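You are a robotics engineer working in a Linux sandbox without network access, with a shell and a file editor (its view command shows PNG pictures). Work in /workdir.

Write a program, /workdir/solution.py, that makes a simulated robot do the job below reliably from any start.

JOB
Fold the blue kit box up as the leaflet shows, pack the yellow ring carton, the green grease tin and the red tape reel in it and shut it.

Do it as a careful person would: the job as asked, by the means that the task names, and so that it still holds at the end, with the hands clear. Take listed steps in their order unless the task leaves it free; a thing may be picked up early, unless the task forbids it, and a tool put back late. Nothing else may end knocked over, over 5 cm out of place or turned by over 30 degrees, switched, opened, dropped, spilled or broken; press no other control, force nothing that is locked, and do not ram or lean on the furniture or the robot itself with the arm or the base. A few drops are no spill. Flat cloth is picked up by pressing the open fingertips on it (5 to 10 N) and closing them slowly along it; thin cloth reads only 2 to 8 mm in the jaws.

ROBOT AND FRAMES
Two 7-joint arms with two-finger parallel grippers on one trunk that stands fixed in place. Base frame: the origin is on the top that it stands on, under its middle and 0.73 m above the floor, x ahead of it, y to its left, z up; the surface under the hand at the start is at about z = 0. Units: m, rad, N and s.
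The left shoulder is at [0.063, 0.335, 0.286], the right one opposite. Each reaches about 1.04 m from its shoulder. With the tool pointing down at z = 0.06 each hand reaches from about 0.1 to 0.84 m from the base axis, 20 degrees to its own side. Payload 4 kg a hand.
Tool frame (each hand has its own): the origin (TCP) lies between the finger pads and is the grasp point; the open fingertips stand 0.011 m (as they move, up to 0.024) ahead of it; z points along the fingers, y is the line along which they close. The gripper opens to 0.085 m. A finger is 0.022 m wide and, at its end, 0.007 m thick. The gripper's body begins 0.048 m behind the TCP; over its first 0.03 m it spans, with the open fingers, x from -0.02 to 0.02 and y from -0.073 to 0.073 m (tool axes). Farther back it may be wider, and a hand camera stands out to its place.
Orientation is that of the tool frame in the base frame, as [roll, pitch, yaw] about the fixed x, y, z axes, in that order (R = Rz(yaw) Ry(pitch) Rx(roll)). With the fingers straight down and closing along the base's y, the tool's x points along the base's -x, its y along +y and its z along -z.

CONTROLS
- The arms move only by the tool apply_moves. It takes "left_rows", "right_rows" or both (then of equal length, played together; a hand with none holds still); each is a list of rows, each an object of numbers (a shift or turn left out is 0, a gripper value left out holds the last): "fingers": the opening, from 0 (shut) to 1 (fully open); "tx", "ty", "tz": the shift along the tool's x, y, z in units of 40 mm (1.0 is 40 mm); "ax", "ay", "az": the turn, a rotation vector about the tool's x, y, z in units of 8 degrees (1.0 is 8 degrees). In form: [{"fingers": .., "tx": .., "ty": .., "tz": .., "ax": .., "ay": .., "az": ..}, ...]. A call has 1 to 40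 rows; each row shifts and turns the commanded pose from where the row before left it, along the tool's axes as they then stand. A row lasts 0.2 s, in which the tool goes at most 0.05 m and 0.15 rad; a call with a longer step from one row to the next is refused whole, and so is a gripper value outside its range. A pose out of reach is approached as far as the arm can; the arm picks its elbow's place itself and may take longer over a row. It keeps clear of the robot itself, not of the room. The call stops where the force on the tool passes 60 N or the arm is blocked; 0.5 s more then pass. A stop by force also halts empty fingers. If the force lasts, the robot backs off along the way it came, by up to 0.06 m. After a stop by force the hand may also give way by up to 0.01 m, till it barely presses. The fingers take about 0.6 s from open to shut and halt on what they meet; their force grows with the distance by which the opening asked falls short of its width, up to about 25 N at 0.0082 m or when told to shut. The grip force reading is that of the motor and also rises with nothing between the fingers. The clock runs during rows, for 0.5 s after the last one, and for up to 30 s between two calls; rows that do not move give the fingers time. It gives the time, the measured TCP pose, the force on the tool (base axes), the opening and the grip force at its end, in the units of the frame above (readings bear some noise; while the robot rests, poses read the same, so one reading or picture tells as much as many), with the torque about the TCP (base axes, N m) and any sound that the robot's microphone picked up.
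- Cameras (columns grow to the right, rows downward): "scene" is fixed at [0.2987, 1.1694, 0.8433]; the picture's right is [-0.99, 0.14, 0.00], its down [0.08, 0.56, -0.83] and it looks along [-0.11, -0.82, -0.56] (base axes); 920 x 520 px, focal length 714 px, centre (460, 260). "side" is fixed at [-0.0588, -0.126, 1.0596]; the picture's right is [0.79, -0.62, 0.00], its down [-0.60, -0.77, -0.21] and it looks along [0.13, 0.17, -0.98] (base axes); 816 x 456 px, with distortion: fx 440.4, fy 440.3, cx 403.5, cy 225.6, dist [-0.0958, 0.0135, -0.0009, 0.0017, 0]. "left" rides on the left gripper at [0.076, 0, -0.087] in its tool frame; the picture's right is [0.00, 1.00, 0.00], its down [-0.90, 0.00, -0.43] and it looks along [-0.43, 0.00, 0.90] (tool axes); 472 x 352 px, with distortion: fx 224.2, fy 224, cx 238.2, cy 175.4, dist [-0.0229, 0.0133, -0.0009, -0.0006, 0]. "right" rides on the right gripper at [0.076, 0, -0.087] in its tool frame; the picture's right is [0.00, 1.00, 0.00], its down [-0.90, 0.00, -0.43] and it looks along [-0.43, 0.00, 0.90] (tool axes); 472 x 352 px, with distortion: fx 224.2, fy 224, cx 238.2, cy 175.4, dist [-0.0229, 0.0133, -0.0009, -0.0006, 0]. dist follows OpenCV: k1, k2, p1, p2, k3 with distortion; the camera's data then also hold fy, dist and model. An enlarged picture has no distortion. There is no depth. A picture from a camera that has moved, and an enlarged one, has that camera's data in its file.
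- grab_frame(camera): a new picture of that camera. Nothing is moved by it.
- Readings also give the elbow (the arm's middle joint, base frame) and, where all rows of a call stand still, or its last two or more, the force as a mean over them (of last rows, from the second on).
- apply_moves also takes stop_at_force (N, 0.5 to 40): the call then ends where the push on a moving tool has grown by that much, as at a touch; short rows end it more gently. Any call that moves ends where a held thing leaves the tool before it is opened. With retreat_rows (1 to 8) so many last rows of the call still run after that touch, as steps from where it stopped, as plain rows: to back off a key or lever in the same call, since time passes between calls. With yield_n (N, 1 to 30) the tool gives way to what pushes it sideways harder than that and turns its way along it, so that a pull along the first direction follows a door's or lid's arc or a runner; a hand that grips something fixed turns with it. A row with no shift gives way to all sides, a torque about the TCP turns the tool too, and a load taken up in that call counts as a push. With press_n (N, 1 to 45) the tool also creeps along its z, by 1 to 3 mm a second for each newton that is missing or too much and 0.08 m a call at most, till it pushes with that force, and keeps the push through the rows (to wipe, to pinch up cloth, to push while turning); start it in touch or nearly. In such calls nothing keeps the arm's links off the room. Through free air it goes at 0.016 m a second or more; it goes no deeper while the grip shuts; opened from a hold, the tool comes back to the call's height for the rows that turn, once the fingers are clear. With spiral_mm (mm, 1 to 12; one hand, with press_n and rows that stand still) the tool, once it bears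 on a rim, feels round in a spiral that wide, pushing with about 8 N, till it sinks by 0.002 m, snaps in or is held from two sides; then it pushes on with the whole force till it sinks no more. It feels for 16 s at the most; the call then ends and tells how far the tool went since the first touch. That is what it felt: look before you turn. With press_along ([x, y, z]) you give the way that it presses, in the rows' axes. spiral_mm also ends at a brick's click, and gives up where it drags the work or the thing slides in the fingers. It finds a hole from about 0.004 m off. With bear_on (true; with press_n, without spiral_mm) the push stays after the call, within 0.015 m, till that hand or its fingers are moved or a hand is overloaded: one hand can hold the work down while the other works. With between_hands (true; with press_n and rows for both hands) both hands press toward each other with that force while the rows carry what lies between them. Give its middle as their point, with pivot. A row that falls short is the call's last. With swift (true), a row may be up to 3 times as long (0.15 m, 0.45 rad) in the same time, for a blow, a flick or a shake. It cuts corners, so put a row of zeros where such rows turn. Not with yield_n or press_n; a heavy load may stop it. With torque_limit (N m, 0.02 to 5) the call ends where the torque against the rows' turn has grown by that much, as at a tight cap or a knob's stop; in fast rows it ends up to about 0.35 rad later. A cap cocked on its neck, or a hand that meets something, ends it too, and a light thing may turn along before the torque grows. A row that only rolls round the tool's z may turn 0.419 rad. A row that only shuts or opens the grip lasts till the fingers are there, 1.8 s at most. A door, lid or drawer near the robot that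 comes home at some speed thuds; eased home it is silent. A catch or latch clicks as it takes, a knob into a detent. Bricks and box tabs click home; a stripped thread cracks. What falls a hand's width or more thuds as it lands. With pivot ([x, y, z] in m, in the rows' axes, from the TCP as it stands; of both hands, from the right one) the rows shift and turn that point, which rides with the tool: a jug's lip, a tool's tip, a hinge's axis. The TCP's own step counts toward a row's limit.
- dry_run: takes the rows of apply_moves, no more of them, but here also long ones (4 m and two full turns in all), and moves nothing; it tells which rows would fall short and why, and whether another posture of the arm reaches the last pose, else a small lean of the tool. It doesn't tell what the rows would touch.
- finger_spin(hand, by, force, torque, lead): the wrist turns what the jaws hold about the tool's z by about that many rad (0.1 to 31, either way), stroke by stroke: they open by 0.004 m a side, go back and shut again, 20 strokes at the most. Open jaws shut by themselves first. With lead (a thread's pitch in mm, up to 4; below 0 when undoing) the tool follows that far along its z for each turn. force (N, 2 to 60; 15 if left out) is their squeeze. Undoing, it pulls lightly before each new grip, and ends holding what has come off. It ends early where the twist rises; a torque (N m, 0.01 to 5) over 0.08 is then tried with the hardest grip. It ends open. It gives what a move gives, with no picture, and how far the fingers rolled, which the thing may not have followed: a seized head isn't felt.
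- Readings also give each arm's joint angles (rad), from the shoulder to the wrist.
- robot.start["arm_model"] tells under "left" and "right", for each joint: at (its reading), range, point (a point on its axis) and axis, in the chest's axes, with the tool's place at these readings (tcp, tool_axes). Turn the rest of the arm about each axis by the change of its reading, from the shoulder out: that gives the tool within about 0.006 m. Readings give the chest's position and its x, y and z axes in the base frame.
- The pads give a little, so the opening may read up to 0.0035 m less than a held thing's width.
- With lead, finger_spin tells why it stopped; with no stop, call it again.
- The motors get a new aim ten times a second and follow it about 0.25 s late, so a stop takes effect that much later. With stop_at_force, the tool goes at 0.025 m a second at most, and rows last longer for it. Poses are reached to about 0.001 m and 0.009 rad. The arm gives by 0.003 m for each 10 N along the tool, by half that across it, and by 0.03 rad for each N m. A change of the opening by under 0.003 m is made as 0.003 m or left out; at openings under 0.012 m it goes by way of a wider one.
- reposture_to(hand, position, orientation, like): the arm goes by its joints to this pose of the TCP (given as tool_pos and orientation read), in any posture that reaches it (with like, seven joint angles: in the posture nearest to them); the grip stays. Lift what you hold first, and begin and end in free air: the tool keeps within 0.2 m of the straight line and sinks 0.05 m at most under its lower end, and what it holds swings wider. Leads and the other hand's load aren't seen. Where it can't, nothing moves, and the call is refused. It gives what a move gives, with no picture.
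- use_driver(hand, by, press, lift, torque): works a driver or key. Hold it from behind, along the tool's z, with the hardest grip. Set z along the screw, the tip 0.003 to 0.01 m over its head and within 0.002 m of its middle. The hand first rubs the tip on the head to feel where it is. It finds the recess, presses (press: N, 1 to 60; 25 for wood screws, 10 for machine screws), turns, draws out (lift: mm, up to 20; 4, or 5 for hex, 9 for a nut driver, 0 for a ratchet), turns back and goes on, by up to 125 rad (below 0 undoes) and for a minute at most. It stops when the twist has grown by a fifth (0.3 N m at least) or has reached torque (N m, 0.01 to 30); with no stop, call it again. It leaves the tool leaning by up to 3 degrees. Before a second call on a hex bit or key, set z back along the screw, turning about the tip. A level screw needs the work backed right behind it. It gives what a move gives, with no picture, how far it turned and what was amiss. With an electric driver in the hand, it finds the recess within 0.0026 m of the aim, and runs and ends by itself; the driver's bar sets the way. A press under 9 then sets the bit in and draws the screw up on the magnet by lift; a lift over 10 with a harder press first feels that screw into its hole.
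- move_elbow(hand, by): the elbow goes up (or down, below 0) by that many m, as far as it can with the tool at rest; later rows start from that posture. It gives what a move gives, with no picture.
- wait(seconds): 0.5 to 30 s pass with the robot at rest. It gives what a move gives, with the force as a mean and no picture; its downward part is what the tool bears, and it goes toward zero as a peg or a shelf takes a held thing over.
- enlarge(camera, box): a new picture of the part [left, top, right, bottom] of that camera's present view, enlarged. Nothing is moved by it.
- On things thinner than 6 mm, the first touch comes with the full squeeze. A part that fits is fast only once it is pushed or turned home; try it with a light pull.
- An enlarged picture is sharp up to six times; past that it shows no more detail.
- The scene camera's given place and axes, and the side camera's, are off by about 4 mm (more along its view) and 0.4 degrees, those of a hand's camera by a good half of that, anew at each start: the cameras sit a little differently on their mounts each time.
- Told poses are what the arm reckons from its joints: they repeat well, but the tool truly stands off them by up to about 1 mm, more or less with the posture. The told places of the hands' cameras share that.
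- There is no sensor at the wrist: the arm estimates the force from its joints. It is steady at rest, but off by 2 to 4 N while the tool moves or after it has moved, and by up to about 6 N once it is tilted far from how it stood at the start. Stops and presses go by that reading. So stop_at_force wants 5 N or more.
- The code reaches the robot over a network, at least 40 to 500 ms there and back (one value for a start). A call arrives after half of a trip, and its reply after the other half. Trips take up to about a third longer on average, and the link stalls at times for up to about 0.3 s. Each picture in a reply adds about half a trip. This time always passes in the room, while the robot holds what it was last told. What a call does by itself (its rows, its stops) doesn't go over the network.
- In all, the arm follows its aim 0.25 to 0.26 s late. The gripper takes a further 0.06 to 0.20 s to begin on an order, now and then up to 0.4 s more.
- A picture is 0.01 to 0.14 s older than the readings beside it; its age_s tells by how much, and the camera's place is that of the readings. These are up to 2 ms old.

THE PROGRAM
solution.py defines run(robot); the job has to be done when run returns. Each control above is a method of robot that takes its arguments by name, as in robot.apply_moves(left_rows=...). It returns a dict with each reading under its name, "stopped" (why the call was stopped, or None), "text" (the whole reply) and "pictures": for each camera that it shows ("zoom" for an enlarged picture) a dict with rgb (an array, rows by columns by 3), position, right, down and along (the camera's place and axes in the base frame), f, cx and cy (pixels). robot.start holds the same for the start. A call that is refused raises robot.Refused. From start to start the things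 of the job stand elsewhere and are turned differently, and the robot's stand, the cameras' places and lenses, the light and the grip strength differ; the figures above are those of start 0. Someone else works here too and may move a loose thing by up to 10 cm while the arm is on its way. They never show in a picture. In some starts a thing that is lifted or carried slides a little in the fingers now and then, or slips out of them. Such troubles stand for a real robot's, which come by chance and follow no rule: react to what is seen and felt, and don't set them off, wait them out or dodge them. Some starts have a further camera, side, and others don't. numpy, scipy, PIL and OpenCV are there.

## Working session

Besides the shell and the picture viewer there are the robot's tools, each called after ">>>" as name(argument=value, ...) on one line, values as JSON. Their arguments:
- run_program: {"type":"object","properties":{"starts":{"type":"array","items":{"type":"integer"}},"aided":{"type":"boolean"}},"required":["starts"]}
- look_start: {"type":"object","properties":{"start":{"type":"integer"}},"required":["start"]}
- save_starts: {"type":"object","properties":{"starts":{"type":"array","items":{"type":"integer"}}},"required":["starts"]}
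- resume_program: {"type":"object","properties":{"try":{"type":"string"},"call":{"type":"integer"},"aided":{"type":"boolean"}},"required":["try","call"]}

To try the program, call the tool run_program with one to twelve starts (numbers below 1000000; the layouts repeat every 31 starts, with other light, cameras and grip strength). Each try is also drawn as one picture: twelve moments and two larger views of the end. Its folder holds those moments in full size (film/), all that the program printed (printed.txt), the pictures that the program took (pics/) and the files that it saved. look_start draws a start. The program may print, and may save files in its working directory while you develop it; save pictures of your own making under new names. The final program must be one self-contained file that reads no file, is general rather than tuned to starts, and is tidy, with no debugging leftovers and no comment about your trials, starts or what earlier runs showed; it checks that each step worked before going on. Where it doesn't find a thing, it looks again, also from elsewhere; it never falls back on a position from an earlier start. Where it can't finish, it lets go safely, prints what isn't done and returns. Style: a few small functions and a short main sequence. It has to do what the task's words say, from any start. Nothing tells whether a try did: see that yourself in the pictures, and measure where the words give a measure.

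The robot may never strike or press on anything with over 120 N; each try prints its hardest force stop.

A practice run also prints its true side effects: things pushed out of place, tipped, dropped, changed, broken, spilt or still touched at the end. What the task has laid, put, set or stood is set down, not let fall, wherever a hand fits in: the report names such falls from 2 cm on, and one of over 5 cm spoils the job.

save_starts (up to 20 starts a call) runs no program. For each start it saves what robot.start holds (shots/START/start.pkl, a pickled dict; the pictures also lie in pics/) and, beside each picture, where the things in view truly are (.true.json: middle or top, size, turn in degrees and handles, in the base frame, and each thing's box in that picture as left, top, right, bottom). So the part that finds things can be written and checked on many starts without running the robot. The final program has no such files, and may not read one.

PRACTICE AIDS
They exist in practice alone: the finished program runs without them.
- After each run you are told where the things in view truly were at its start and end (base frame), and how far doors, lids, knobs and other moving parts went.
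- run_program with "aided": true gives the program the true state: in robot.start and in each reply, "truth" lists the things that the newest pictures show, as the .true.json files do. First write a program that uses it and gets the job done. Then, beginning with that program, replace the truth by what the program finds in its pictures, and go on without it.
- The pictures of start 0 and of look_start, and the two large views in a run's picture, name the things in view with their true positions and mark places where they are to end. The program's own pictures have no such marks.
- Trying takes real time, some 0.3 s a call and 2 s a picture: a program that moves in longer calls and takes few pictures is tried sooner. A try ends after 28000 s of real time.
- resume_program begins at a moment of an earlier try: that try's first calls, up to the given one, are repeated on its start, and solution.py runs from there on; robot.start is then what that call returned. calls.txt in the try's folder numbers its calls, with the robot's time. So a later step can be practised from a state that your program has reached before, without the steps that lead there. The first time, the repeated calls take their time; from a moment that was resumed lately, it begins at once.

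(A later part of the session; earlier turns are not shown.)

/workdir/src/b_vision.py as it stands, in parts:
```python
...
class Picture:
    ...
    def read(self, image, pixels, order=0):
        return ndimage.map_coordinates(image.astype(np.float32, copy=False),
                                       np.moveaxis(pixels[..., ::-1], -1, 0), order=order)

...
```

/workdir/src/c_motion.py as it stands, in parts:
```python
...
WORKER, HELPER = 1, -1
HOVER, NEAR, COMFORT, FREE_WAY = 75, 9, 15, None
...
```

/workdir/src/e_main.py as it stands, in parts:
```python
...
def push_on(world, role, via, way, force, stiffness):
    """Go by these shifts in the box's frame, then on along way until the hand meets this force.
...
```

```bash
cd /workdir; cat src/e_main.py; cat src/dev.py; cat exp/r1.py
```

```text
# ---------------------------------------------------------------- checking

MOST_YIELD = 24


def fit_box(pictures, values, unsure):
    """The box's values as these pictures show them, and the share of its borders that agree."""
    doubt = np.r_[8, 8, 3, [8 if name in unsure else 4 if angle > 3 else 0.3
                            for name, angle in zip(HINGES, values[3:])]]
    values, _ = fit_borders(pictures, values, doubt)
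    for name in unsure:
        angle = scan_hinge(pictures, values, name)
        if angle != values[3 + HINGES.index(name)]:
            values[3 + HINGES.index(name)] = angle
            values, _ = fit_borders(pictures, values, doubt)
    _, found = agreement(pictures, values)
    return values, found.sum() / (len(found) + 15)


def locate_box(world, pictures, unsure=()):
    """Bring the box up to date, searching round about if it is not where it was thought to be."""
    values, share = fit_box(pictures, world.box, unsure)
    if share < 0.6:
        values, share = max((values, share), fit_box(pictures, rough_place(pictures, world.box, 130, 40), unsure),
                            key=lambda fit: fit[1])
    if share > 0.45:
        world.box = values
    return share > 0.45


def locate_item(world, pictures, name, reach=130):
    """Bring an item up to date from the surest sighting within reach of where it was."""
    pose = world.item_pose(name)
    for seen in sightings(pictures, name):
        distance = length(pose[:2, 3] - seen[:2])
        if distance < reach and (seen.doubt < 4 or distance < 20):
            old_yaw = bearing(pose[0, 0], pose[1, 0])
            pose = place(seen.x, seen.y, old_yaw + wrap(2 * (seen.yaw - old_yaw)) / 2 * (not ITEMS[name].round))
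            world.put(name, pose)
            return True
    return False


def look_at(world, points, turn_away=True):
    """Pictures of these points from new places."""
    old = dict(world.arms.pose)

    def worth(tools):
        return sum(30 * in_view(tool, points, 400).mean(-1) - 8 * turn_away * tool[:, :2, 0] @ old[side][:2, 0]
                   for side, tool in tools.items())

    return look_from(world, worth)


def observe(world, expected=(), moved_to=None):
    """See what has become of the box, from other places too if the first look does not tell."""
    world.expect(dict(expected), moved_to)
    pictures = world.pictures()
    for _ in range(3):
        if locate_box(world, pictures, list(expected)):
            for name in set(world.items) - set(world.packed) - {world.held}:
                locate_item(world, pictures, name)
            return
        pictures = look_at(world, apply(world.frame, box_points(world.angles, 120)))
        world.box = rough_place(pictures + world.pictures(world.fixed_cameras), world.box, 200, 50)
    raise Trouble("the box is not to be seen")


def still_there(world, frame):
    if not locate_box(world, world.pictures()):
        raise Trouble("the box is not where it was")
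    distance, angle = apart(np.reshape(frame, (4, 4)), world.frame)
    if distance > 15 or angle > 5:
        raise Trouble("the box has moved")


def item_still_there(world, name):
    if not locate_item(world, world.pictures([HANDS[world.worker]]), name, 18):
        raise Trouble(f"the {name} is not where it was")


def push_on(world, role, via, way, force, stiffness):
    """Go by these shifts in the box's frame, then on along way until the hand meets this force.

    Returns how far along way the hand was sent, and how far of that it gave way."""
    arms, side, axes = world.arms, world.worker * role, world.frame[:3, :3]
    start, depth, way = arms.pose[side], force / stiffness, axes @ way
    world.idle_force = arms.reading(side, "ft_force")
    steps = [Step({side: shift(*axes @ point) @ start}, {}, 5) for point in via]
    for _ in range(6):
        arms.play(steps + [Step({side: shift(*axes @ via[-1] + depth * way) @ start}, {}, 5)] * 2)
        steps, met = [], (world.idle_force - arms.reading(side, "ft_force")) @ way
        yielded = (arms.pose[side] - arms.measured(side))[:3, 3] @ way
        if met > 0.9 * force or yielded > MOST_YIELD - 2:
            return depth, yielded
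        more = (force - met) * max(yielded / max(met, 1), 1 / stiffness)
        depth += np.clip(more, 1, MOST_YIELD - yielded if met > 7 else 5)
    raise Trouble("the card gives no resistance")


def bear_down(world, role, force):
    push_on(world, role, [(0, 0, CARD - NEAR)], (0, 0, -1), force, 3.2)


def catch_edge(world, hinge, choice):
    """Run the pad along the table against a flat panel's edge, which also shows where that is."""
    out = np.array([cos(hinge[2]), sin(hinge[2]), 0])
    depth, yielded = push_on(world, WORKER, [(0, 0, -NEAR - 2), (0, 0, -NEAR - 2) - NEAR * out], -out, 16, 2)
    beyond = np.clip(depth - yielded - 1, -5, 8)
    world.expect({}, world.frame @ shift(*-beyond * out))
    choice.squeeze = depth - beyond


def edge_is_held(world, hinge):
    push = world.arms.reading(world.worker, "ft_force") - world.idle_force
    if push @ world.frame[:3, :3] @ (cos(hinge[2]), sin(hinge[2]), 0) < 3.5:
        raise Trouble("the edge has slipped off the pad")


def gently(world):
    if world.arms.reading(-world.worker, "ft_force")[Z] > 20:
        raise Trouble("the lid does not go down")


def in_fingers(world, name):
    return -5.5 < world.arms.opening(world.worker) - ITEMS[name].width < 4


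def take_hold(world, name):
    if not in_fingers(world, name):
        raise Trouble(f"the {name} is not in the fingers")
    world.held = name


def put_down(world, name, pose, packing):
    take_hold(world, name)
    world.held = None
    world.packed += [name] * packing
    world.put(name, world.frame @ pose)


def item_in_place(world, name):
    pictures = world.pictures()
    locate_box(world, pictures)
    if not locate_item(world, pictures, name, 30):
        world.packed = [other for other in world.packed if other != name]
        raise Trouble(f"the {name} is not where it was put")


# ---------------------------------------------------------------- doing the work

CONTENT, MOVING, PATIENCE = 22, 8, 8


def perform(world, job, choice):
    """Go through a job's legs. After each check they are laid out anew by what it showed."""
    arms, side = world.arms, int(choice.side[0, 0])
    world.worker = side
    world.tries[job.name] += 1
    travel(world, *starts(world, job, choice))
    legs, steps = job.legs(choice), []
    for index in range(len(legs)):
        leg = legs[index]
        if isinstance(leg, Leg) and leg.speed is not FREE_WAY:
            hand, poses = side * leg.role, world.frame @ leg.poses[0]
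            steps += [Step({hand: pose}, {hand: width}, leg.speed)
                      for pose, width in zip(poses, np.broadcast_to(leg.width, len(poses)))]
            steps += steps[-1:] * round(leg.pause / ROW_TIME)
            continue
        arms.play(steps, carrying=bool(world.held))
        steps = []
        if isinstance(leg, Leg):
            travel(world, {side * leg.role: world.frame @ leg.poses[0, 0]}, {})
        else:
            leg(world)
            choice.frame = world.frame[None, None]
            legs = job.legs(choice)


def arrange(world, jobs):
    """One of the jobs and a way to do it, after moving the box or an item where that is needed."""
    for effort in (1, 1, 2, 2, 3, 3, 4, 4):
        options = [(job, plan(world, job, effort=effort)) for job in jobs]
        if not any(choice and choice.cost < CONTENT for _, choice in options):
            options += [(job, plan(world, job, moving=True, effort=effort + 1)) for job in jobs]
        options = [(job, choice) for job, choice in options if choice]
        if not options:
            continue
        job, choice = min(options, key=lambda option: option[1].cost + MOVING * hasattr(option[1], "dx"))
        if choice.in_the_way:
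            first = aside_job(world, choice.in_the_way[0], np.array([world.frame, choice.frame[0, 0]]))
        elif hasattr(choice, "dx"):
            first = carry_job(world, choice)
        else:
            return job, choice
        way = plan(world, first, effort=effort + 1)
        if way and not way.in_the_way:
            perform(world, first, way)
    raise Trouble(f"no way was found to {jobs[0].name}")


def back_off(world):
    """After trouble: let go of the card, take both hands up, the worker first, and look afresh."""
    arms = world.arms
    if world.held and not in_fingers(world, world.held):
        world.held = None
    for side in (world.worker, -world.worker):
        pose, width = arms.pose[side], arms.width[side]
        if side == world.worker and not world.held:
            width = min(max(width, arms.opening(side)) + 8, OPEN)
        arms.play([Step({}, {side: width}, FAST)] * 2
                  + [Step({side: shift(z=max(0, HOVER + 10 - pose[2, 3])) @ pose}, {}, 15)])
    observe(world)


def next_jobs(world):
    """The jobs that may come next in the leaflet's order, going by how the box now stands."""
    angles = world.angles
    if world.held:
        return [aside_job(world, world.held, world.frame[None])]
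    if min(angles[name] for name in ROLLED) < 75:
        return ([flap_job(world, name) for name in SIDES if angles[name] < 80]
                or [ear_job(world, name) for name in EARS if angles[name] < 72] or [front_job(world)])
    if angles["back wall"] < 18:
        return ([flap_job(world, name) for name in WINGS if angles[name] < 75]
                or [flap_job(world, "lid flap") if angles["lid flap"] < 35 else lift_job(world)])
    return ([pack_job(world, name) for name in ITEMS if name not in world.packed][:1]
            or ([close_job(world)] if angles["lid"] < 80 else []))


def run(robot):
    world = World(robot)
    survey(world)
    while jobs := next_jobs(world):
        if max(world.tries.values(), default=0) >= PATIENCE:
            print("Gave up; not done:", jobs[0].name, "and all that follows it.")
            return
        try:
            perform(world, *arrange(world, jobs))
        except Trouble as trouble:
            print("Trouble:", str(trouble)[:110])
            world.tries["get past trouble"] += 1
            back_off(world)


# ================================================================ development only
import pickle, time, os
np.set_printoptions(precision=1, suppress=True, linewidth=200)


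class Tap:
    """Wraps the robot: keeps the truth, and the pictures with their readings."""
    def __init__(self, robot):
        self.r, self.start, self.Refused = robot, robot.start, robot.Refused
        self.truth, self.n, self.shots, self.now = {}, 0, [], 0
        self.note(robot.start)

    def note(self, reply):
        self.now = reply.get('time', self.now)
        for t in reply.get('truth') or []:
            self.truth[t['name'].replace('blue kit box ', '')] = dict(t, at=self.now)
        return reply

    def __getattr__(self, name):
        def call(**k):
            self.n += 1
            return self.note(getattr(self.r, name)(**k))
        return call
import glob, copy
OVERRIDE, LIMIT, UNTIL, TALK = True, 3, None, False
class Stop(Exception): pass
LOG = {'pics': [], 'looks': [], 'states': []}
short = lambda n: ''.join(w[0] for w in n.split())


def truth_box(tap, values, since):
    v = values.copy(); fresh = []
    b = tap.truth.get('blue kit box')
    if b and b['at'] >= since:
        v[:3] = b['centre'][0] * 1000, b['centre'][1] * 1000, values[2] + wrap(b['yaw'] - values[2]); fresh += [0, 1, 2]
    for i, n in enumerate(HINGES):
        t = tap.truth.get(n)
        if t and t['at'] >= since: v[3 + i] = t['now']; fresh.append(3 + i)
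    return v, fresh


def dump():
    pickle.dump(LOG, open('log.pkl', 'wb'))


def instrument(tap):
    G = globals()
    picture0, locate0, item0, perform0, arrange0 = World.picture, locate_box, locate_item, perform, arrange

    def picture(self, camera, reply=None):
        first = reply is not None
        reply = reply or self.robot.grab_frame(camera=camera)
        pic = picture0(self, camera, reply)
        pic.index, pic.time = len(LOG['pics']), tap.now
        LOG['pics'].append(dict(camera=camera, first=first, balls=pic.robot_balls, mount=self.mounts[camera], time=tap.now,
                                data={k: v for k, v in reply['pictures'][camera].items() if k != 'rgb'}))
        return pic
    World.picture = picture

    settle0 = Arms.settle
    def settle(self):
        d = [length(1000 * self.reading(s, "elbow") - elbow_place(joints(self.pose[s], s), s)) for s in HANDS]
        m = [apart(self.pose[s], self.measured(s)) for s in HANDS]
        LOG.setdefault('drift', []).append((tap.n, d, m))
        if max(d) > 110 or np.max(m) > 8: print(f' (drift {max(d):.0f} short {np.max(m):.0f} @{tap.n})', end='')
        settle0(self)
    Arms.settle = settle

    def locate(world, pictures, unsure=()):
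        prior = world.box.copy()
        ok = locate0(world, pictures, unsure)
        true, fresh = truth_box(tap, world.box, pictures[0].time - 0.01)
        LOG['looks'].append(dict(kind='box', pics=[p.index for p in pictures], prior=prior, unsure=list(unsure), fit=world.box.copy(), ok=ok, true=true, fresh=fresh, job=LOG.get('job')))
        names = ['x', 'y', 'yaw'] + [short(n) for n in HINGES]
        err = true - world.box
        bad = [f'{names[i]} {world.box[i]:.0f}/{true[i]:.0f}' for i in fresh if abs(err[i]) > (2.5 if i < 2 else 1.5 if i == 2 else 7)]
        if (bad or not ok) and TALK: print('    !', '' if ok else 'LOST', ', '.join(bad))
        if unsure: print(' >', ' '.join(f'{short(n)}={true[3 + HINGES.index(n)]:.0f}' for n in unsure if n in list(unsure)[:1] or not n.endswith('ear')), f'mv{length(true[:2] - prior[:2]):.0f}', f'clicks {world.arms.clicks}' * ('front wall' in unsure), end='')
        if OVERRIDE and fresh:
            if abs(err[:2]).max() > 3 or abs(err[2]) > 1.5: world.box[:3] = true[:3]
            world.box[3:] = np.where(abs(err[3:]) > 7, true[3:], world.box[3:])
            return True
        return ok
    G['locate_box'] = locate

    def locate_it(world, pictures, name, reach=130):
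        prior = world.item_pose(name)
        ok = item0(world, pictures, name, reach)
        t = tap.truth.get(ITEMS[name].colour + ' ' + name); t = t if t and t['at'] >= pictures[0].time - 0.01 else None
        LOG['looks'].append(dict(kind='item', name=name, pics=[p.index for p in pictures], prior=prior, reach=reach, fit=world.item_pose(name), ok=ok, true=t, packed=name in world.packed, box=world.box.copy()))
        if t:
            true = place(t['centre'][0] * 1000, t['centre'][1] * 1000, t['yaw']); d = length(true[:2, 3] - world.item_pose(name)[:2, 3])
            if TALK and (d > (3 if reach < 100 else 12) or not ok and reach < 100): print('    !', name, 'seen' if ok else 'unseen', f'off {d:.0f}', end='; ')
            if OVERRIDE and reach < 100 and (d > 3 or not ok) and length(true[:2, 3] - prior[:2, 3]) < reach:
                old = spot_of(prior)[2]; world.put(name, place(*true[:2, 3], old + wrap(2 * (t['yaw'] - old)) / 2 * (not ITEMS[name].round))); return True
        return ok
    G['locate_item'] = locate_it

    def perf(world, job, c):
        LOG['job'] = job.name; save(world)
        if world.tries[job.name] >= (5 if job.name.startswith('move') else LIMIT) or UNTIL and job.name.startswith(UNTIL): print('STOP before', job.name, [int(a) for a in world.box[3:]]); raise Stop
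        print(f"[{tap.n} {tap.now:.0f}s] {job.name.replace('fold the ', '').replace('the ', '')} {'RL'[int(c.side[0, 0]) > 0]}{c.cost:.0f}/{c.slack:.0f}", end='')
        LOG.setdefault('choices', []).append((tap.n, tap.now, job.name, {k: float(v[0, 0]) for k, v in vars(c).items() if np.shape(v) == (1, 1)}, world.box.copy()))
        try: perform0(world, job, c)
        except Trouble as e: print(' ', end=''); raise
        finally: dump()
        print()
    G['perform'] = perf

    def save(world):
        LOG['states'].append(dict(n=tap.n, time=tap.now, world={k: copy.deepcopy(v) for k, v in vars(world).items() if k not in ('robot', 'arms', 'room')},
                                  arms={k: copy.deepcopy(v) for k, v in vars(world.arms).items() if k not in ('robot', 'readings')},
                                  where=np.r_[world.arms.measured(LEFT)[:3, 3], world.arms.measured(RIGHT)[:3, 3]]))
        if not os.path.exists('room.pkl'):
            room = {k: v for k, v in vars(world.room).items() if k not in ('pictures', 'space')}; pickle.dump(room, open('room.pkl', 'wb'))

    def arr(world, *a, **k):
        save(world); return arrange0(world, *a, **k)
    G['arrange'] = arr


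def load_room(folder):
    room = Room.__new__(Room); vars(room).update(pickle.load(open(folder + '/room.pkl', 'rb')))
    room.space = signed_distance(np.arange(0, 800, room.STEP) < room.heights[..., None], room.STEP)
    return room


def restore(tap):
    if 'left_tool_pos' not in tap.start: tap.start = dict(tap.start, **tap.wait(seconds=0.5))
    tap.start.setdefault('pictures', {})
    world = World(tap); where = np.r_[world.arms.measured(LEFT)[:3, 3], world.arms.measured(RIGHT)[:3, 3]]
    for f in sorted(glob.glob('/workdir/runs/*/log.pkl'))[::-1]:
        for s in pickle.load(open(f, 'rb'))['states']:
            if abs(s['time'] - tap.start['time']) < 30 and abs(s['where'] - where).max() < 1.5:
                vars(world).update(s['world']); world.tries = Counter(); vars(world.arms).update(s['arms']); world.room = load_room(os.path.dirname(f)); tap.n = s['n']
                return world
    raise Exception('no state')


run0 = run


def run(robot):
    tap = Tap(robot); instrument(tap)
    if robot.start.get('time', 1) > 0:
        world = restore(tap); G = globals(); G['World'] = lambda r: world; G['survey'] = lambda w: None
    try: run0(tap)
    except Stop: pass
    finally: dump(); print(f'end {tap.now:.0f}s cpu {time.process_time():.0f}')
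```

```bash
cd /workdir; ls runs | tail -32 | tr '\n' ' '; echo; ls runs/066_start9 runs/068_start9; ls runs/066_start9/pics | head -12; ls runs/068_start9/pics | head; cat t4.py; cat mont.py; nproc; free -g | head -2; df -h /workdir | tail -1
```

```text
049_start8 050_start8 051_start14 051_start26 052_start8 053_start8 054_start0 054_start19 054_start26 054_start5 055_start12 055_start15 055_start3 056_start12 057_start12 058_start12 058_start3 058_start4 058_start8 059_start12 060_start12 061_start12 062_start12 063_start8 064_start8 065_start8 066_start3 066_start4 066_start6 066_start9 067_start4 068_start9 
runs/066_start9:
calls.txt
film
film.png
log.pkl
pics
printed.txt
room.pkl
solution.py

runs/068_start9:
calls.txt
film
film.png
log.pkl
pics
printed.txt
room.pkl
solution.py
000_left.json
000_left.png
000_right.json
000_right.png
000_scene.json
000_scene.png
000_side.json
000_side.png
009_left.json
009_left.png
010_right.json
010_right.png
167_right.json
167_right.png
173_left.json
173_left.png
174_right.json
174_right.png
193_left.json
193_left.png
194_right.json
194_right.png
# offline run of the planner on a layout, with perfect sight
import sys,os,glob
os.environ['OMP_NUM_THREADS']=os.environ['OPENBLAS_NUM_THREADS']='1'
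exec(''.join(open(f).read() for f in sorted(glob.glob('src/[a-e]_*.py'))+['src/dev.py']))
from fake import Fake
from layouts import things
def make(n):
    f=Fake(n,globals()); w=World(f); T=things(n); b=T['blue kit box']
    w.box[:3]=b['centre'][0]*1000,b['centre'][1]*1000,b['yaw']
    for k,it in ITEMS.items():
        t=T.get(it.colour+' '+k) or {'centre':[-.0,-.55],'yaw':0}; w.items[k]=(t['centre'][0]*1000,t['centre'][1]*1000,t['yaw'])
    seen=[w.picture(c,f.start) for c in w.mounts]
    l=T.get('leaflet') or {'centre':{10:[-.30,.2],26:[-.34,-.2]}[n],'yaw':90}
    L=place(l['centre'][0]*1000,l['centre'][1]*1000,l['yaw'])
    global from_above
    real=from_above; of=Room.find_table
    def find(s):
        global from_above
        of(s)
        if n not in (10,26):
            q=apply(inverse(s.frame@L*1 if False else s.frame),L[None,:3,3])[0]
        from_above=lambda pics,c,P:~((abs(apply(inverse(L),P)[...,:2])<(225,108)).all(-1))
    Room.find_table=find; w.room=Room(seen,w.frame,w.items.values()); Room.find_table=of; from_above=real
    w.arms.get_ready(); return f,w
def observe(world,expected=(),moved_to=None): world.expect(dict(expected),moved_to)
def still_there(world,frame): pass
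def item_still_there(world,name): pass
def item_in_place(world,name): pass
def bear_down(world,role,force): pass
def catch_edge(world,hinge,choice): pass
def gently(world): pass
def edge_is_held(world,hinge): pass
def take_hold(world,name): world.held=name
op=perform
def perform(world,job,c):
    t=world.robot.t; op(world,job,c)
    short=''.join(x[0] for x in job.name.split()[2:]) if job.name.startswith('fold') else job.name.split()[0]
    out.append(f"{short}:{'RL'[int(c.side[0,0])>0]}{c.cost:.0f}/{c.slack:.0f}"+(f"{world.box[:3].round().astype(int).tolist()}" if short=='move' else ''))
    if V: print('  ',out[-1],f'{world.robot.t-t:.0f}s',{k:round(float(v[0,0]),1) for k,v in vars(c).items() if np.shape(v)==(1,1)})
V='-v' in sys.argv
if __name__=='__main__':
  for n in [int(a) for a in sys.argv[1:] if a!='-v']:
    f,w=make(n); out=[]; t0=time.process_time()
    try:
        for _ in range(30):
            jobs=next_jobs(w)
            if not jobs: break
            perform(w,*arrange(w,jobs))
    except Trouble as e: out.append('TROUBLE '+str(e))
    except ValueError as e:
        if V: raise
        out.append('ERR '+str(e)[:40])
    print(n,f'sim {f.t:.0f} cpu {time.process_time()-t0:.0f}',' '.join(out),flush=True)
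import sys,glob
from PIL import Image,ImageDraw
# usage: mont.py out cols width files...
out,cols,w=sys.argv[1],int(sys.argv[2]),int(sys.argv[3]); fs=sys.argv[4:]
ims=[Image.open(f).convert('RGB') for f in fs]
h=max(int(i.height*w/i.width) for i in ims)
W=Image.new('RGB',(cols*w,h*((len(ims)+cols-1)//cols)))
for k,(i,f) in enumerate(zip(ims,fs)):
    i=i.resize((w,int(i.height*w/i.width)),Image.LANCZOS); ImageDraw.Draw(i).text((3,3),f.split('/')[-1][:-4],fill=(255,255,0)); W.paste(i,((k%cols)*w,(k//cols)*h))
W.save(out)
2
               total        used        free      shared  buff/cache   available
Mem:               3           0           3           0           0           3
/dev/vda        252G  2.5G   79G   4% /
```

```bash
cd /workdir; python - <<'E'
s=open('src/e_main.py').read()
s=s.replace("""    depth, yielded = push_on(world, WORKER, [(0, 0, -NEAR - 2), (0, 0, -NEAR - 2) - NEAR * out], -out, 16, 2)
""","""    on_table = np.array([0, 0, -NEAR - 2])
    depth, yielded = push_on(world, WORKER, [on_table, on_table - NEAR * out], (0, 0, -0.15) - out, 16, 2)
""")
open('src/e_main.py','w').write(s)
E
./mk2 exp/r1.py
```

```text
(no output)
```

>>> run_program(starts=[0,5,11,14,15,17], aided=true)

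```text
start 0: the program crashed; ended at 38 s after 21 calls; force stops 0; side effects: none; picture: runs/069_start0/film.png
truly, at the start (base frame, m): blue kit box middle [0.215, 0.14, 0.002], turned -178.0 degrees; yellow ring carton middle [0.239, 0.406, 0.009], turned 128.0 degrees; blue kit box inside top [0.215, 0.138, 0.003], turned -178.0 degrees; green grease tin middle [0.045, -0.195, 0.009], turned 107.0 degrees; red tape reel middle [0.17, -0.266, 0.009], turned 55.0 degrees; leaflet middle [0.489, 0.033, 0.133], turned -87.0 degrees; blue kit box left lid wing middle [0.313, -0.057, 0.002], turned to 0.0 degrees (shut 90.0, open 0.0); blue kit box left back ear middle [0.319, 0.042, 0.002], turned to 0.0 degrees (shut 90.0, open 0.0); blue kit box lid middle [0.221, -0.057, 0.002], turned to 0.0 degrees (shut 90.0, open 0.0); blue kit box back wall middle [0.218, 0.039, 0.002], turned to -0.0 degrees (shut 90.0, open 0.0); blue kit box left side middle [0.316, 0.143, 0.002], turned to 0.0 degrees (shut 90.0, open 0.0); blue kit box lid flap middle [0.224, -0.149, 0.002], turned to 0.0 degrees (shut 90.0, open 0.0); blue kit box right lid wing middle [0.13, -0.063, 0.002], turned to 0.0 degrees (shut 90.0, open 0.0); blue kit box left front ear middle [0.313, 0.245, 0.002], turned to 0.0 degrees (shut 90.0, open 0.0); blue kit box right back ear middle [0.118, 0.037, 0.002], turned to 0.0 degrees (shut 90.0, open 0.0); white wheel adapter middle [0.295, 0.7, 0.03], turned -20.0 degrees
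truly, at the end (base frame, m): blue kit box middle [0.215, 0.14, 0.002], turned -178.0 degrees; yellow ring carton middle [0.239, 0.406, 0.009], turned 128.0 degrees; blue kit box inside top [0.215, 0.138, 0.003], turned -178.0 degrees; green grease tin middle [0.045, -0.195, 0.009], turned 107.0 degrees; red tape reel middle [0.17, -0.266, 0.009], turned 55.0 degrees; blue kit box left front ear middle [0.313, 0.245, 0.002], turned to 0.0 degrees (shut 90.0, open 0.0); blue kit box front wall middle [0.212, 0.241, 0.002], turned to -0.0 degrees (shut 90.0, open 0.0); blue kit box wall top middle [0.212, 0.264, 0.002], turned to 0.0 degrees (shut 90.0, open 0.0); blue kit box left side middle [0.316, 0.143, 0.002], turned to 0.0 degrees (shut 90.0, open 0.0); blue kit box inner wall middle [0.211, 0.287, 0.002], turned to 0.0 degrees (shut 90.0, open 0.0); blue kit box left lid wing middle [0.313, -0.057, 0.002], turned to 0.0 degrees (shut 90.0, open 0.0); blue kit box lid middle [0.221, -0.057, 0.002], turned to 0.0 degrees (shut 90.0, open 0.0); blue kit box lid flap middle [0.224, -0.149, 0.002], turned to 0.0 degrees (shut 90.0, open 0.0); blue kit box right front ear middle [0.111, 0.239, 0.002], turned to 0.0 degrees (shut 90.0, open 0.0); blue kit box left back ear middle [0.319, 0.042, 0.002], turned to 0.0 degrees (shut 90.0, open 0.0); blue kit box back wall middle [0.218, 0.039, 0.002], turned to -0.0 degrees (shut 90.0, open 0.0)
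truly, parts that move: blue kit box left lid wing turns from 90 (shut) to 0 (open) degrees: 0 at the start, 0 to 0 on the way, 0 at the end; blue kit box left back ear turns from 90 (shut) to 0 (open) degrees: 0 at the start, 0 to 0 on the way, 0 at the end; blue kit box lid turns from 90 (shut) to 0 (open) degrees: 0 at the start, 0 to 0 on the way, 0 at the end; blue kit box back wall turns from 90 (shut) to 0 (open) degrees: -0 at the start, -0 to -0 on the way, -0 at the end; blue kit box left side turns from 90 (shut) to 0 (open) degrees: 0 at the start, 0 to 0 on the way, 0 at the end; blue kit box lid flap turns from 90 (shut) to 0 (open) degrees: 0 at the start, 0 to 0 on the way, 0 at the end; blue kit box right lid wing turns from 90 (shut) to 0 (open) degrees: 0 at the start, 0 to 0 on the way, 0 at the end; blue kit box left front ear turns from 90 (shut) to 0 (open) degrees: 0 at the start, 0 to 0 on the way, 0 at the end
end 35s cpu 14
Traceback (most recent call last):
  File "solution.py", line 1918, in run
    try: run0(tap)
         ~~~~^^^^^
  File "solution.py", line 1765, in run
    perform(world, *arrange(world, jobs))
                    ~~~~~~~^^^^^^^^^^^^^
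  File "solution.py", line 1889, in arr
    save(world); return arrange0(world, *a, **k)
                        ~~~~~~~~^^^^^^^^^^^^^^^^
  File "solution.py", line 1722, in arrange
    way = plan(world, first, effort=effort + 1)
  File "solution.py", line 970, in plan
    typical = one(SimpleNamespace(**{name: max(values) for name, values in ranges.items()}))
                                           ~~~^^^^^^^^
ValueError: max() iterable argument is empty

start 5: the program ran to its end; ended at 597 s after 265 calls; force stops 1, the hardest at 60 N; side effects: none; picture: runs/069_start5/film.png
truly, at the start (base frame, m): blue kit box middle [0.328, -0.334, 0.002], turned -166.0 degrees; yellow ring carton middle [0.131, -0.06, 0.009], turned 167.0 degrees; blue kit box inside top [0.328, -0.336, 0.003], turned -166.0 degrees; green grease tin middle [0.609, -0.382, 0.009], turned -56.0 degrees; red tape reel middle [0.568, -0.585, 0.009], turned -146.0 degrees; leaflet middle [0.443, -0.052, 0.133], turned -57.0 degrees; blue kit box lid middle [0.375, -0.526, 0.002], turned to 0.0 degrees (shut 90.0, open 0.0); blue kit box lid flap middle [0.397, -0.615, 0.002], turned to 0.0 degrees (shut 90.0, open 0.0); blue kit box left lid wing middle [0.465, -0.506, 0.002], turned to 0.0 degrees (shut 90.0, open 0.0); blue kit box inner wall middle [0.292, -0.192, 0.002], turned to 0.0 degrees (shut 90.0, open 0.0); blue kit box left front ear middle [0.401, -0.211, 0.002], turned to 0.0 degrees (shut 90.0, open 0.0); blue kit box right lid wing middle [0.286, -0.55, 0.002], turned to 0.0 degrees (shut 90.0, open 0.0); blue kit box back wall middle [0.352, -0.433, 0.002], turned to -0.0 degrees (shut 90.0, open 0.0); blue kit box wall top middle [0.298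, -0.214, 0.002], turned to 0.0 degrees (shut 90.0, open 0.0); blue kit box left back ear middle [0.45, -0.408, 0.002], turned to 0.0 degrees (shut 90.0, open 0.0); blue kit box front wall middle [0.303, -0.236, 0.002], turned to -0.0 degrees (shut 90.0, open 0.0)
truly, at the end (base frame, m): blue kit box middle [0.336, -0.35, 0.002], turned -167.0 degrees; yellow ring carton middle [0.131, -0.06, 0.009], turned 167.0 degrees; blue kit box inside top [0.337, -0.352, 0.003], turned -167.0 degrees; green grease tin middle [0.609, -0.382, 0.009], turned -56.0 degrees; red tape reel middle [0.568, -0.585, 0.009], turned -146.0 degrees; blue kit box right back ear middle [0.296, -0.44, 0.021], turned to 88.7 degrees (shut 90.0, open 0.0); blue kit box left lid wing middle [0.471, -0.524, 0.002], turned to 0.5 degrees (shut 90.0, open 0.0); blue kit box back wall middle [0.359, -0.449, 0.002], turned to -0.0 degrees (shut 90.0, open 0.0); blue kit box lid middle [0.381, -0.542, 0.002], turned to 0.0 degrees (shut 90.0, open 0.0); blue kit box right lid wing middle [0.292, -0.566, 0.002], turned to 0.4 degrees (shut 90.0, open 0.0); blue kit box left back ear middle [0.412, -0.413, 0.021], turned to 88.8 degrees (shut 90.0, open 0.0); blue kit box lid flap middle [0.402, -0.631, 0.002], turned to 0.3 degrees (shut 90.0, open 0.0); blue kit box right side middle [0.257, -0.369, 0.021], turned to 89.6 degrees (shut 90.0, open 0.0); blue kit box left side middle [0.416, -0.332, 0.021], turned to 89.5 degrees (shut 90.0, open 0.0); blue kit box wall top middle [0.318, -0.274, 0.04], turned to 93.5 degrees (shut 90.0, open 0.0); blue kit box inner wall middle [0.319, -0.277, 0.021], turned to 85.4 degrees (shut 90.0, open 0.0)
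truly, parts that move: blue kit box lid turns from 90 (shut) to 0 (open) degrees: 0 at the start, -0.3 to 0.2 on the way, 0 at the end; blue kit box lid flap turns from 90 (shut) to 0 (open) degrees: 0 at the start, 0 to 0.3 on the way, 0.3 at the end; blue kit box left lid wing turns from 90 (shut) to 0 (open) degrees: 0 at the start, 0 to 0.5 on the way, 0.5 at the end; blue kit box inner wall turns from 90 (shut) to 0 (open) degrees: 0 at the start, 0 to 104.4 on the way, 85.4 at the end; blue kit box left front ear turns from 90 (shut) to 0 (open) degrees: 0 at the start, -27.3 to 90.6 on the way, 89.5 at the end; blue kit box right lid wing turns from 90 (shut) to 0 (open) degrees: 0 at the start, 0 to 0.4 on the way, 0.4 at the end; blue kit box back wall turns from 90 (shut) to 0 (open) degrees: -0 at the start, -0.2 to 0.8 on the way, -0 at the end; blue kit box wall top turns from 90 (shut) to 0 (open) degrees: 0 at the start, 0 to 93.6 on the way, 93.5 at the end
[23 37s] left side R8/9 Trouble: the edge has slipped off the pad
[43 75s] left side R7/9 Trouble: stopped in row 2 (left hand): the force on the tool passed its limit at 60 N (the readings are from after the 
[60 105s] left side L4/11 > ls=86 mv1 
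[77 146s] move box L1/15
[84 170s] right side R5/3 > rs=89 mv2 
[100 207s] right back ear R1/9 > rbe=89 rs=89 mv2 
[111 241s] left front ear L3/9 > lfe=87 ls=86 mv1 
[122 271s] left back ear R6/8 > lbe=89 ls=86 mv1 
[136 309s] move box R2/15
[145 335s] right front ear L4/15 > rfe=88 rs=90 mv1 
[157 364s] front wall L9/1 Trouble: the card gives no resistance
[182 425s] front wall L10/1 > fw=89 wt=94 iw=85 mv1 clicks 2
[205 487s] left lid wing R7/15 Trouble: the edge has slipped off the pad
[225 528s] left lid wing R8/15 Trouble: the edge has slipped off the pad
[245 563s] left lid wing R8/15 Trouble: the edge has slipped off the pad
STOP before fold the left lid wing [91, 93, 85, 0, 0, 0, 89, 88, 89, 0, 92, 89, 88, 0]
end 596s cpu 76

start 11: the program ran to its end; ended at 317 s after 156 calls; force stops 0; side effects: none; picture: runs/069_start11/film.png
truly, at the start (base frame, m): blue kit box middle [0.229, 0.183, 0.002], turned 165.0 degrees; yellow ring carton middle [0.18, 0.537, 0.009], turned 111.0 degrees; blue kit box inside top [0.229, 0.181, 0.003], turned 165.0 degrees; green grease tin middle [0.291, -0.16, 0.009], turned -126.0 degrees; red tape reel middle [0.099, -0.174, 0.009], turned 41.0 degrees; blue kit box left back ear middle [0.3, 0.059, 0.002], turned to 0.0 degrees (shut 90.0, open 0.0); blue kit box left lid wing middle [0.266, -0.034, 0.002], turned to 0.0 degrees (shut 90.0, open 0.0); blue kit box left side middle [0.327, 0.156, 0.002], turned to 0.0 degrees (shut 90.0, open 0.0); leaflet middle [0.503, 0.247, 0.133], turned -87.0 degrees; blue kit box back wall middle [0.203, 0.085, 0.002], turned to -0.0 degrees (shut 90.0, open 0.0); blue kit box lid middle [0.178, -0.007, 0.002], turned to 0.0 degrees (shut 90.0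, open 0.0); blue kit box left front ear middle [0.354, 0.255, 0.002], turned to 0.0 degrees (shut 90.0, open 0.0); blue kit box lid flap middle [0.154, -0.096, 0.002], turned to 0.0 degrees (shut 90.0, open 0.0); blue kit box inner wall middle [0.268, 0.324, 0.002], turned to 0.0 degrees (shut 90.0, open 0.0); blue kit box wall top middle [0.262, 0.303, 0.002], turned to 0.0 degrees (shut 90.0, open 0.0); blue kit box right lid wing middle [0.089, 0.014, 0.002], turned to 0.0 degrees (shut 90.0, open 0.0)
truly, at the end (base frame, m): blue kit box middle [0.309, 0.07, 0.002], turned -167.0 degrees; yellow ring carton middle [0.18, 0.537, 0.009], turned 111.0 degrees; blue kit box inside top [0.309, 0.068, 0.003], turned -167.0 degrees; green grease tin middle [0.346, 0.504, 0.009], turned 78.0 degrees; red tape reel middle [0.099, -0.174, 0.009], turned 41.0 degrees; blue kit box left side middle [0.389, 0.088, 0.021], turned to 88.2 degrees (shut 90.0, open 0.0); blue kit box right side middle [0.21, 0.047, 0.003], turned to 3.0 degrees (shut 90.0, open 0.0); blue kit box right front ear middle [0.187, 0.146, 0.003], turned to 0.1 degrees (shut 90.0, open 0.0); blue kit box left back ear middle [0.422, -0.004, 0.021], turned to -29.5 degrees (shut 90.0, open 0.0); blue kit box left front ear middle [0.378, 0.188, 0.021], turned to -29.5 degrees (shut 90.0, open 0.0); blue kit box back wall middle [0.332, -0.029, 0.002], turned to -0.0 degrees (shut 90.0, open 0.0); blue kit box front wall middle [0.286, 0.168, 0.002], turned to 0.1 degrees (shut 90.0, open 0.0); blue kit box right back ear middle [0.234, -0.051, 0.003], turned to 0.8 degrees (shut 90.0, open 0.0); blue kit box wall top middle [0.281, 0.19, 0.002], turned to -0.0 degrees (shut 90.0, open 0.0); blue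 kit box inner wall middle [0.276, 0.212, 0.002], turned to -0.0 degrees (shut 90.0, open 0.0); blue kit box lid middle [0.354, -0.123, 0.002], turned to 0.0 degrees (shut 90.0, open 0.0)
truly, parts that move: blue kit box left back ear turns from 90 (shut) to 0 (open) degrees: 0 at the start, -34.3 to 0.2 on the way, -29.5 at the end; blue kit box left lid wing turns from 90 (shut) to 0 (open) degrees: 0 at the start, 0 to 0 on the way, 0 at the end; blue kit box left side turns from 90 (shut) to 0 (open) degrees: 0 at the start, 0 to 148.2 on the way, 88.2 at the end; blue kit box back wall turns from 90 (shut) to 0 (open) degrees: -0 at the start, -0 to 0.2 on the way, -0 at the end; blue kit box lid turns from 90 (shut) to 0 (open) degrees: 0 at the start, -0.2 to 0 on the way, 0 at the end; blue kit box left front ear turns from 90 (shut) to 0 (open) degrees: 0 at the start, -34.4 to 0 on the way, -29.5 at the end; blue kit box lid flap turns from 90 (shut) to 0 (open) degrees: 0 at the start, 0 to 0 on the way, -0 at the end; blue kit box inner wall turns from 90 (shut) to 0 (open) degrees: 0 at the start, 0 to 0 on the way, -0 at the end
[20 31s] left side L11/2 Trouble: the edge has slipped off the pad
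[41 72s] left side L8/4 Trouble: the edge has slipped off the pad
[58 102s] left side R14/10 > ls=90 mv1 
[77 152s] set grease tin aside L6/16
[96 202s] move box L13/6
[103 221s] right side L4/10 Trouble: the edge has slipped off the pad
[122 256s] right side R8/3 Trouble: the edge has slipped off the pad
[140 287s] right side L4/10 Trouble: the edge has slipped off the pad
STOP before fold the right side [0, 0, 0, 0, 0, 0, 89, -27, -27, 0, 0, 0, 0, 0]
end 316s cpu 40

start 14: the program crashed; ended at 107 s after 75 calls; force stops 0; side effects: none; picture: runs/069_start14/film.png
truly, at the start (base frame, m): blue kit box middle [0.15, -0.143, 0.002], turned 176.0 degrees; yellow ring carton middle [0.14, 0.153, 0.009], turned -41.0 degrees; blue kit box inside top [0.15, -0.144, 0.003], turned 176.0 degrees; green grease tin middle [0.098, -0.57, 0.009], turned 134.0 degrees; red tape reel middle [-0.002, -0.47, 0.009], turned -51.0 degrees; leaflet middle [0.445, -0.283, 0.133], turned -97.0 degrees; blue kit box left lid wing middle [0.229, -0.348, 0.002], turned to 0.0 degrees (shut 90.0, open 0.0); blue kit box left front ear middle [0.257, -0.047, 0.002], turned to 0.0 degrees (shut 90.0, open 0.0); blue kit box lid flap middle [0.132, -0.431, 0.002], turned to 0.0 degrees (shut 90.0, open 0.0); blue kit box left back ear middle [0.244, -0.249, 0.002], turned to 0.0 degrees (shut 90.0, open 0.0); blue kit box left side middle [0.251, -0.149, 0.002], turned to 0.0 degrees (shut 90.0, open 0.0); blue kit box lid middle [0.138, -0.339, 0.002], turned to 0.0 degrees (shut 90.0, open 0.0)
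truly, at the end (base frame, m): blue kit box middle [0.134, -0.149, 0.002], turned -175.0 degrees; yellow ring carton middle [0.14, 0.153, 0.009], turned -41.0 degrees; blue kit box inside top [0.135, -0.151, 0.003], turned -175.0 degrees; green grease tin middle [0.098, -0.57, 0.009], turned 134.0 degrees; red tape reel middle [-0.002, -0.47, 0.009], turned -51.0 degrees; blue kit box left side middle [0.235, -0.14, 0.003], turned to 4.6 degrees (shut 90.0, open 0.0); blue kit box back wall middle [0.143, -0.25, 0.002], turned to 0.0 degrees (shut 90.0, open 0.0); blue kit box left front ear middle [0.226, -0.038, 0.003], turned to 0.0 degrees (shut 90.0, open 0.0); blue kit box left back ear middle [0.244, -0.24, 0.003], turned to 0.6 degrees (shut 90.0, open 0.0); blue kit box front wall middle [0.126, -0.048, 0.002], turned to 0.2 degrees (shut 90.0, open 0.0); blue kit box wall top middle [0.124, -0.025, 0.002], turned to -0.0 degrees (shut 90.0, open 0.0); blue kit box right side middle [0.034, -0.158, 0.002], turned to 0.1 degrees (shut 90.0, open 0.0); blue kit box inner wall middle [0.122, -0.003, 0.002], turned to -0.0 degrees (shut 90.0, open 0.0); blue kit box right back ear middle [0.043, -0.258, 0.002], turned to 0.2 degrees (shut 90.0, open 0.0); blue kit box lid middle [0.152, -0.345, 0.002], turned to -0.0 degrees (shut 90.0, open 0.0); blue kit box left lid wing middle [0.243, -0.34, 0.002], turned to -0.0 degrees (shut 90.0, open 0.0)
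truly, parts that move: blue kit box left lid wing turns from 90 (shut) to 0 (open) degrees: 0 at the start, 0 to 0 on the way, -0 at the end; blue kit box left front ear turns from 90 (shut) to 0 (open) degrees: 0 at the start, 0 to 0 on the way, 0 at the end; blue kit box lid flap turns from 90 (shut) to 0 (open) degrees: 0 at the start, 0 to 0 on the way, 0 at the end; blue kit box left back ear turns from 90 (shut) to 0 (open) degrees: 0 at the start, 0 to 0.7 on the way, 0.6 at the end; blue kit box left side turns from 90 (shut) to 0 (open) degrees: 0 at the start, 0 to 4.6 on the way, 4.6 at the end; blue kit box lid turns from 90 (shut) to 0 (open) degrees: 0 at the start, -0.4 to 0 on the way, -0 at the end; blue kit box front wall turns from 90 (shut) to 0 (open) degrees: -0 at the start, -0 to 0.3 on the way, 0.2 at the end; blue kit box wall top turns from 90 (shut) to 0 (open) degrees: 0 at the start, 0 to 0 on the way, -0 at the end
[20 28s] left side L21/1 Trouble: the edge has slipped off the pad
[39 57s] left side L19/0 Trouble: the edge has slipped off the pad
[58 82s] left side L19/0 Trouble: the edge has slipped off the pad
end 106s cpu 22
Traceback (most recent call last):
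  File "solution.py", line 1918, in run
    try: run0(tap)
         ~~~~^^^^^
  File "solution.py", line 1765, in run
    perform(world, *arrange(world, jobs))
                    ~~~~~~~^^^^^^^^^^^^^
  File "solution.py", line 1889, in arr
    save(world); return arrange0(world, *a, **k)
                        ~~~~~~~~^^^^^^^^^^^^^^^^
  File "solution.py", line 1722, in arrange
    way = plan(world, first, effort=effort + 1)
  File "solution.py", line 970, in plan
    typical = one(SimpleNamespace(**{name: max(values) for name, values in ranges.items()}))
                                           ~~~^^^^^^^^
ValueError: max() iterable argument is empty

start 15: the program crashed; ended at 76 s after 43 calls; force stops 0; side effects: none; picture: runs/069_start15/film.png
truly, at the start (base frame, m): blue kit box middle [0.182, 0.123, 0.002], turned -177.0 degrees; yellow ring carton middle [0.303, 0.365, 0.009], turned -122.0 degrees; blue kit box inside top [0.182, 0.122, 0.003], turned -177.0 degrees; green grease tin middle [0.04, -0.179, 0.009], turned -93.0 degrees; red tape reel middle [0.27, -0.253, 0.009], turned -14.0 degrees; leaflet middle [0.524, 0.071, 0.133], turned -88.0 degrees; blue kit box left lid wing middle [0.283, -0.072, 0.002], turned to 0.0 degrees (shut 90.0, open 0.0); blue kit box left back ear middle [0.287, 0.027, 0.002], turned to 0.0 degrees (shut 90.0, open 0.0); blue kit box left front ear middle [0.279, 0.23, 0.002], turned to 0.0 degrees (shut 90.0, open 0.0); blue kit box lid middle [0.191, -0.074, 0.002], turned to 0.0 degrees (shut 90.0, open 0.0); blue kit box lid flap middle [0.195, -0.165, 0.002], turned to 0.0 degrees (shut 90.0, open 0.0); blue kit box left side middle [0.283, 0.128, 0.002], turned to 0.0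 degrees (shut 90.0, open 0.0); blue kit box back wall middle [0.187, 0.022, 0.002], turned to -0.0 degrees (shut 90.0, open 0.0); blue kit box inner wall middle [0.176, 0.27, 0.002], turned to 0.0 degrees (shut 90.0, open 0.0); blue kit box wall top middle [0.177, 0.247, 0.002], turned to 0.0 degrees (shut 90.0, open 0.0); blue kit box front wall middle [0.178, 0.224, 0.002], turned to -0.0 degrees (shut 90.0, open 0.0)
truly, at the end (base frame, m): blue kit box middle [0.181, 0.124, 0.002], turned -177.0 degrees; yellow ring carton middle [0.303, 0.365, 0.009], turned -122.0 degrees; blue kit box inside top [0.181, 0.122, 0.003], turned -177.0 degrees; green grease tin middle [0.04, -0.179, 0.009], turned -93.0 degrees; red tape reel middle [0.27, -0.253, 0.009], turned -14.0 degrees; blue kit box left side middle [0.282, 0.129, 0.002], turned to 0.1 degrees (shut 90.0, open 0.0); blue kit box back wall middle [0.187, 0.022, 0.002], turned to 0.2 degrees (shut 90.0, open 0.0); blue kit box right back ear middle [0.086, 0.018, 0.002], turned to 0.5 degrees (shut 90.0, open 0.0); blue kit box right side middle [0.08, 0.118, 0.002], turned to 0.2 degrees (shut 90.0, open 0.0); blue kit box left front ear middle [0.276, 0.231, 0.002], turned to -0.0 degrees (shut 90.0, open 0.0); blue kit box left back ear middle [0.287, 0.029, 0.002], turned to 0.1 degrees (shut 90.0, open 0.0); blue kit box front wall middle [0.176, 0.225, 0.002], turned to -0.0 degrees (shut 90.0, open 0.0); blue kit box wall top middle [0.174, 0.248, 0.002], turned to -0.0 degrees (shut 90.0, open 0.0); blue kit box lid middle [0.192, -0.073, 0.002], turned to -0.2 degrees (shut 90.0, open 0.0); blue kit box right lid wing middle [0.1, -0.081, 0.002], turned to 0.0 degrees (shut 90.0, open 0.0); blue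 kit box inner wall middle [0.173, 0.27, 0.002], turned to -0.0 degrees (shut 90.0, open 0.0)
truly, parts that move: blue kit box left lid wing turns from 90 (shut) to 0 (open) degrees: 0 at the start, 0 to 0 on the way, 0 at the end; blue kit box left back ear turns from 90 (shut) to 0 (open) degrees: 0 at the start, 0 to 0.1 on the way, 0.1 at the end; blue kit box left front ear turns from 90 (shut) to 0 (open) degrees: 0 at the start, 0 to 0 on the way, -0 at the end; blue kit box lid turns from 90 (shut) to 0 (open) degrees: 0 at the start, -0.3 to 0 on the way, -0.2 at the end; blue kit box lid flap turns from 90 (shut) to 0 (open) degrees: 0 at the start, 0 to 0 on the way, 0 at the end; blue kit box left side turns from 90 (shut) to 0 (open) degrees: 0 at the start, 0 to 0.1 on the way, 0.1 at the end; blue kit box back wall turns from 90 (shut) to 0 (open) degrees: -0 at the start, -0 to 0.3 on the way, 0.2 at the end; blue kit box inner wall turns from 90 (shut) to 0 (open) degrees: 0 at the start, 0 to 0 on the way, -0 at the end
[24 41s] left side L18/3 Trouble: the edge has slipped off the pad
end 76s cpu 16
Traceback (most recent call last):
  File "solution.py", line 1918, in run
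    try: run0(tap)
         ~~~~^^^^^
  File "solution.py", line 1765, in run
    perform(world, *arrange(world, jobs))
                    ~~~~~~~^^^^^^^^^^^^^
  File "solution.py", line 1889, in arr
    save(world); return arrange0(world, *a, **k)
                        ~~~~~~~~^^^^^^^^^^^^^^^^
  File "solution.py", line 1722, in arrange
    way = plan(world, first, effort=effort + 1)
  File "solution.py", line 970, in plan
    typical = one(SimpleNamespace(**{name: max(values) for name, values in ranges.items()}))
                                           ~~~^^^^^^^^
ValueError: max() iterable argument is empty

start 17: the program crashed; ended at 42 s after 24 calls; force stops 0; side effects: none; picture: runs/069_start17/film.png
truly, at the start (base frame, m): blue kit box middle [0.282, 0.291, 0.002], turned -176.0 degrees; yellow ring carton middle [0.094, 0.575, 0.009], turned 171.0 degrees; blue kit box inside top [0.282, 0.289, 0.003], turned -176.0 degrees; green grease tin middle [0.144, -0.191, 0.009], turned -84.0 degrees; red tape reel middle [0.154, -0.035, 0.009], turned -101.0 degrees; leaflet middle [0.51, 0.136, 0.133], turned -92.0 degrees; blue kit box left lid wing middle [0.386, 0.097, 0.002], turned to 0.0 degrees (shut 90.0, open 0.0); blue kit box lid flap middle [0.3, 0.003, 0.002], turned to 0.0 degrees (shut 90.0, open 0.0); blue kit box lid middle [0.295, 0.094, 0.002], turned to 0.0 degrees (shut 90.0, open 0.0); blue kit box left back ear middle [0.389, 0.197, 0.002], turned to 0.0 degrees (shut 90.0, open 0.0); blue kit box back wall middle [0.289, 0.19, 0.002], turned to -0.0 degrees (shut 90.0, open 0.0); blue kit box right lid wing middle [0.203, 0.086, 0.002], turned to 0.0 degrees (shut 90.0, open 0.0); blue kit box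 left front ear middle [0.377, 0.399, 0.002], turned to 0.0 degrees (shut 90.0, open 0.0); blue kit box right back ear middle [0.188, 0.184, 0.002], turned to 0.0 degrees (shut 90.0, open 0.0); blue kit box inner wall middle [0.273, 0.437, 0.002], turned to 0.0 degrees (shut 90.0, open 0.0); blue kit box wall top middle [0.274, 0.415, 0.002], turned to 0.0 degrees (shut 90.0, open 0.0)
truly, at the end (base frame, m): blue kit box middle [0.282, 0.291, 0.002], turned -176.0 degrees; yellow ring carton middle [0.094, 0.575, 0.009], turned 171.0 degrees; blue kit box inside top [0.282, 0.289, 0.003], turned -176.0 degrees; green grease tin middle [0.144, -0.191, 0.009], turned -84.0 degrees; red tape reel middle [0.154, -0.035, 0.009], turned -101.0 degrees; blue kit box wall top middle [0.274, 0.415, 0.002], turned to 0.0 degrees (shut 90.0, open 0.0); blue kit box inner wall middle [0.273, 0.437, 0.002], turned to 0.0 degrees (shut 90.0, open 0.0); blue kit box front wall middle [0.276, 0.392, 0.002], turned to -0.0 degrees (shut 90.0, open 0.0); blue kit box lid middle [0.295, 0.094, 0.002], turned to 0.0 degrees (shut 90.0, open 0.0); blue kit box back wall middle [0.289, 0.19, 0.002], turned to -0.0 degrees (shut 90.0, open 0.0); blue kit box right front ear middle [0.175, 0.387, 0.002], turned to 0.0 degrees (shut 90.0, open 0.0); blue kit box left lid wing middle [0.386, 0.097, 0.002], turned to 0.0 degrees (shut 90.0, open 0.0); blue kit box left back ear middle [0.389, 0.197, 0.002], turned to 0.0 degrees (shut 90.0, open 0.0); blue kit box left front ear middle [0.377, 0.399, 0.002], turned to 0.0 degrees (shut 90.0, open 0.0); blue kit box right lid wing middle [0.203, 0.086, 0.002], turned to 0.0 degrees (shut 90.0, open 0.0); blue kit box lid flap middle [0.3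, 0.003, 0.002], turned to 0.0 degrees (shut 90.0, open 0.0)
truly, parts that move: blue kit box left lid wing turns from 90 (shut) to 0 (open) degrees: 0 at the start, 0 to 0 on the way, 0 at the end; blue kit box lid flap turns from 90 (shut) to 0 (open) degrees: 0 at the start, 0 to 0 on the way, 0 at the end; blue kit box lid turns from 90 (shut) to 0 (open) degrees: 0 at the start, 0 to 0 on the way, 0 at the end; blue kit box left back ear turns from 90 (shut) to 0 (open) degrees: 0 at the start, 0 to 0 on the way, 0 at the end; blue kit box back wall turns from 90 (shut) to 0 (open) degrees: -0 at the start, -0 to -0 on the way, -0 at the end; blue kit box right lid wing turns from 90 (shut) to 0 (open) degrees: 0 at the start, 0 to 0 on the way, 0 at the end; blue kit box left front ear turns from 90 (shut) to 0 (open) degrees: 0 at the start, 0 to 0 on the way, 0 at the end; blue kit box right back ear turns from 90 (shut) to 0 (open) degrees: 0 at the start, 0 to 0 on the way, 0 at the end
end 40s cpu 15
Traceback (most recent call last):
  File "solution.py", line 1918, in run
    try: run0(tap)
         ~~~~^^^^^
  File "solution.py", line 1765, in run
    perform(world, *arrange(world, jobs))
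                    ~~~~~~~^^^^^^^^^^^^^
  File "solution.py", line 1889, in arr
    save(world); return arrange0(world, *a, **k)
                        ~~~~~~~~^^^^^^^^^^^^^^^^
  File "solution.py", line 1722, in arrange
    way = plan(world, first, effort=effort + 1)
  File "solution.py", line 970, in plan
    typical = one(SimpleNamespace(**{name: max(values) for name, values in ranges.items()}))
                                           ~~~^^^^^^^^
ValueError: max() iterable argument is empty
```

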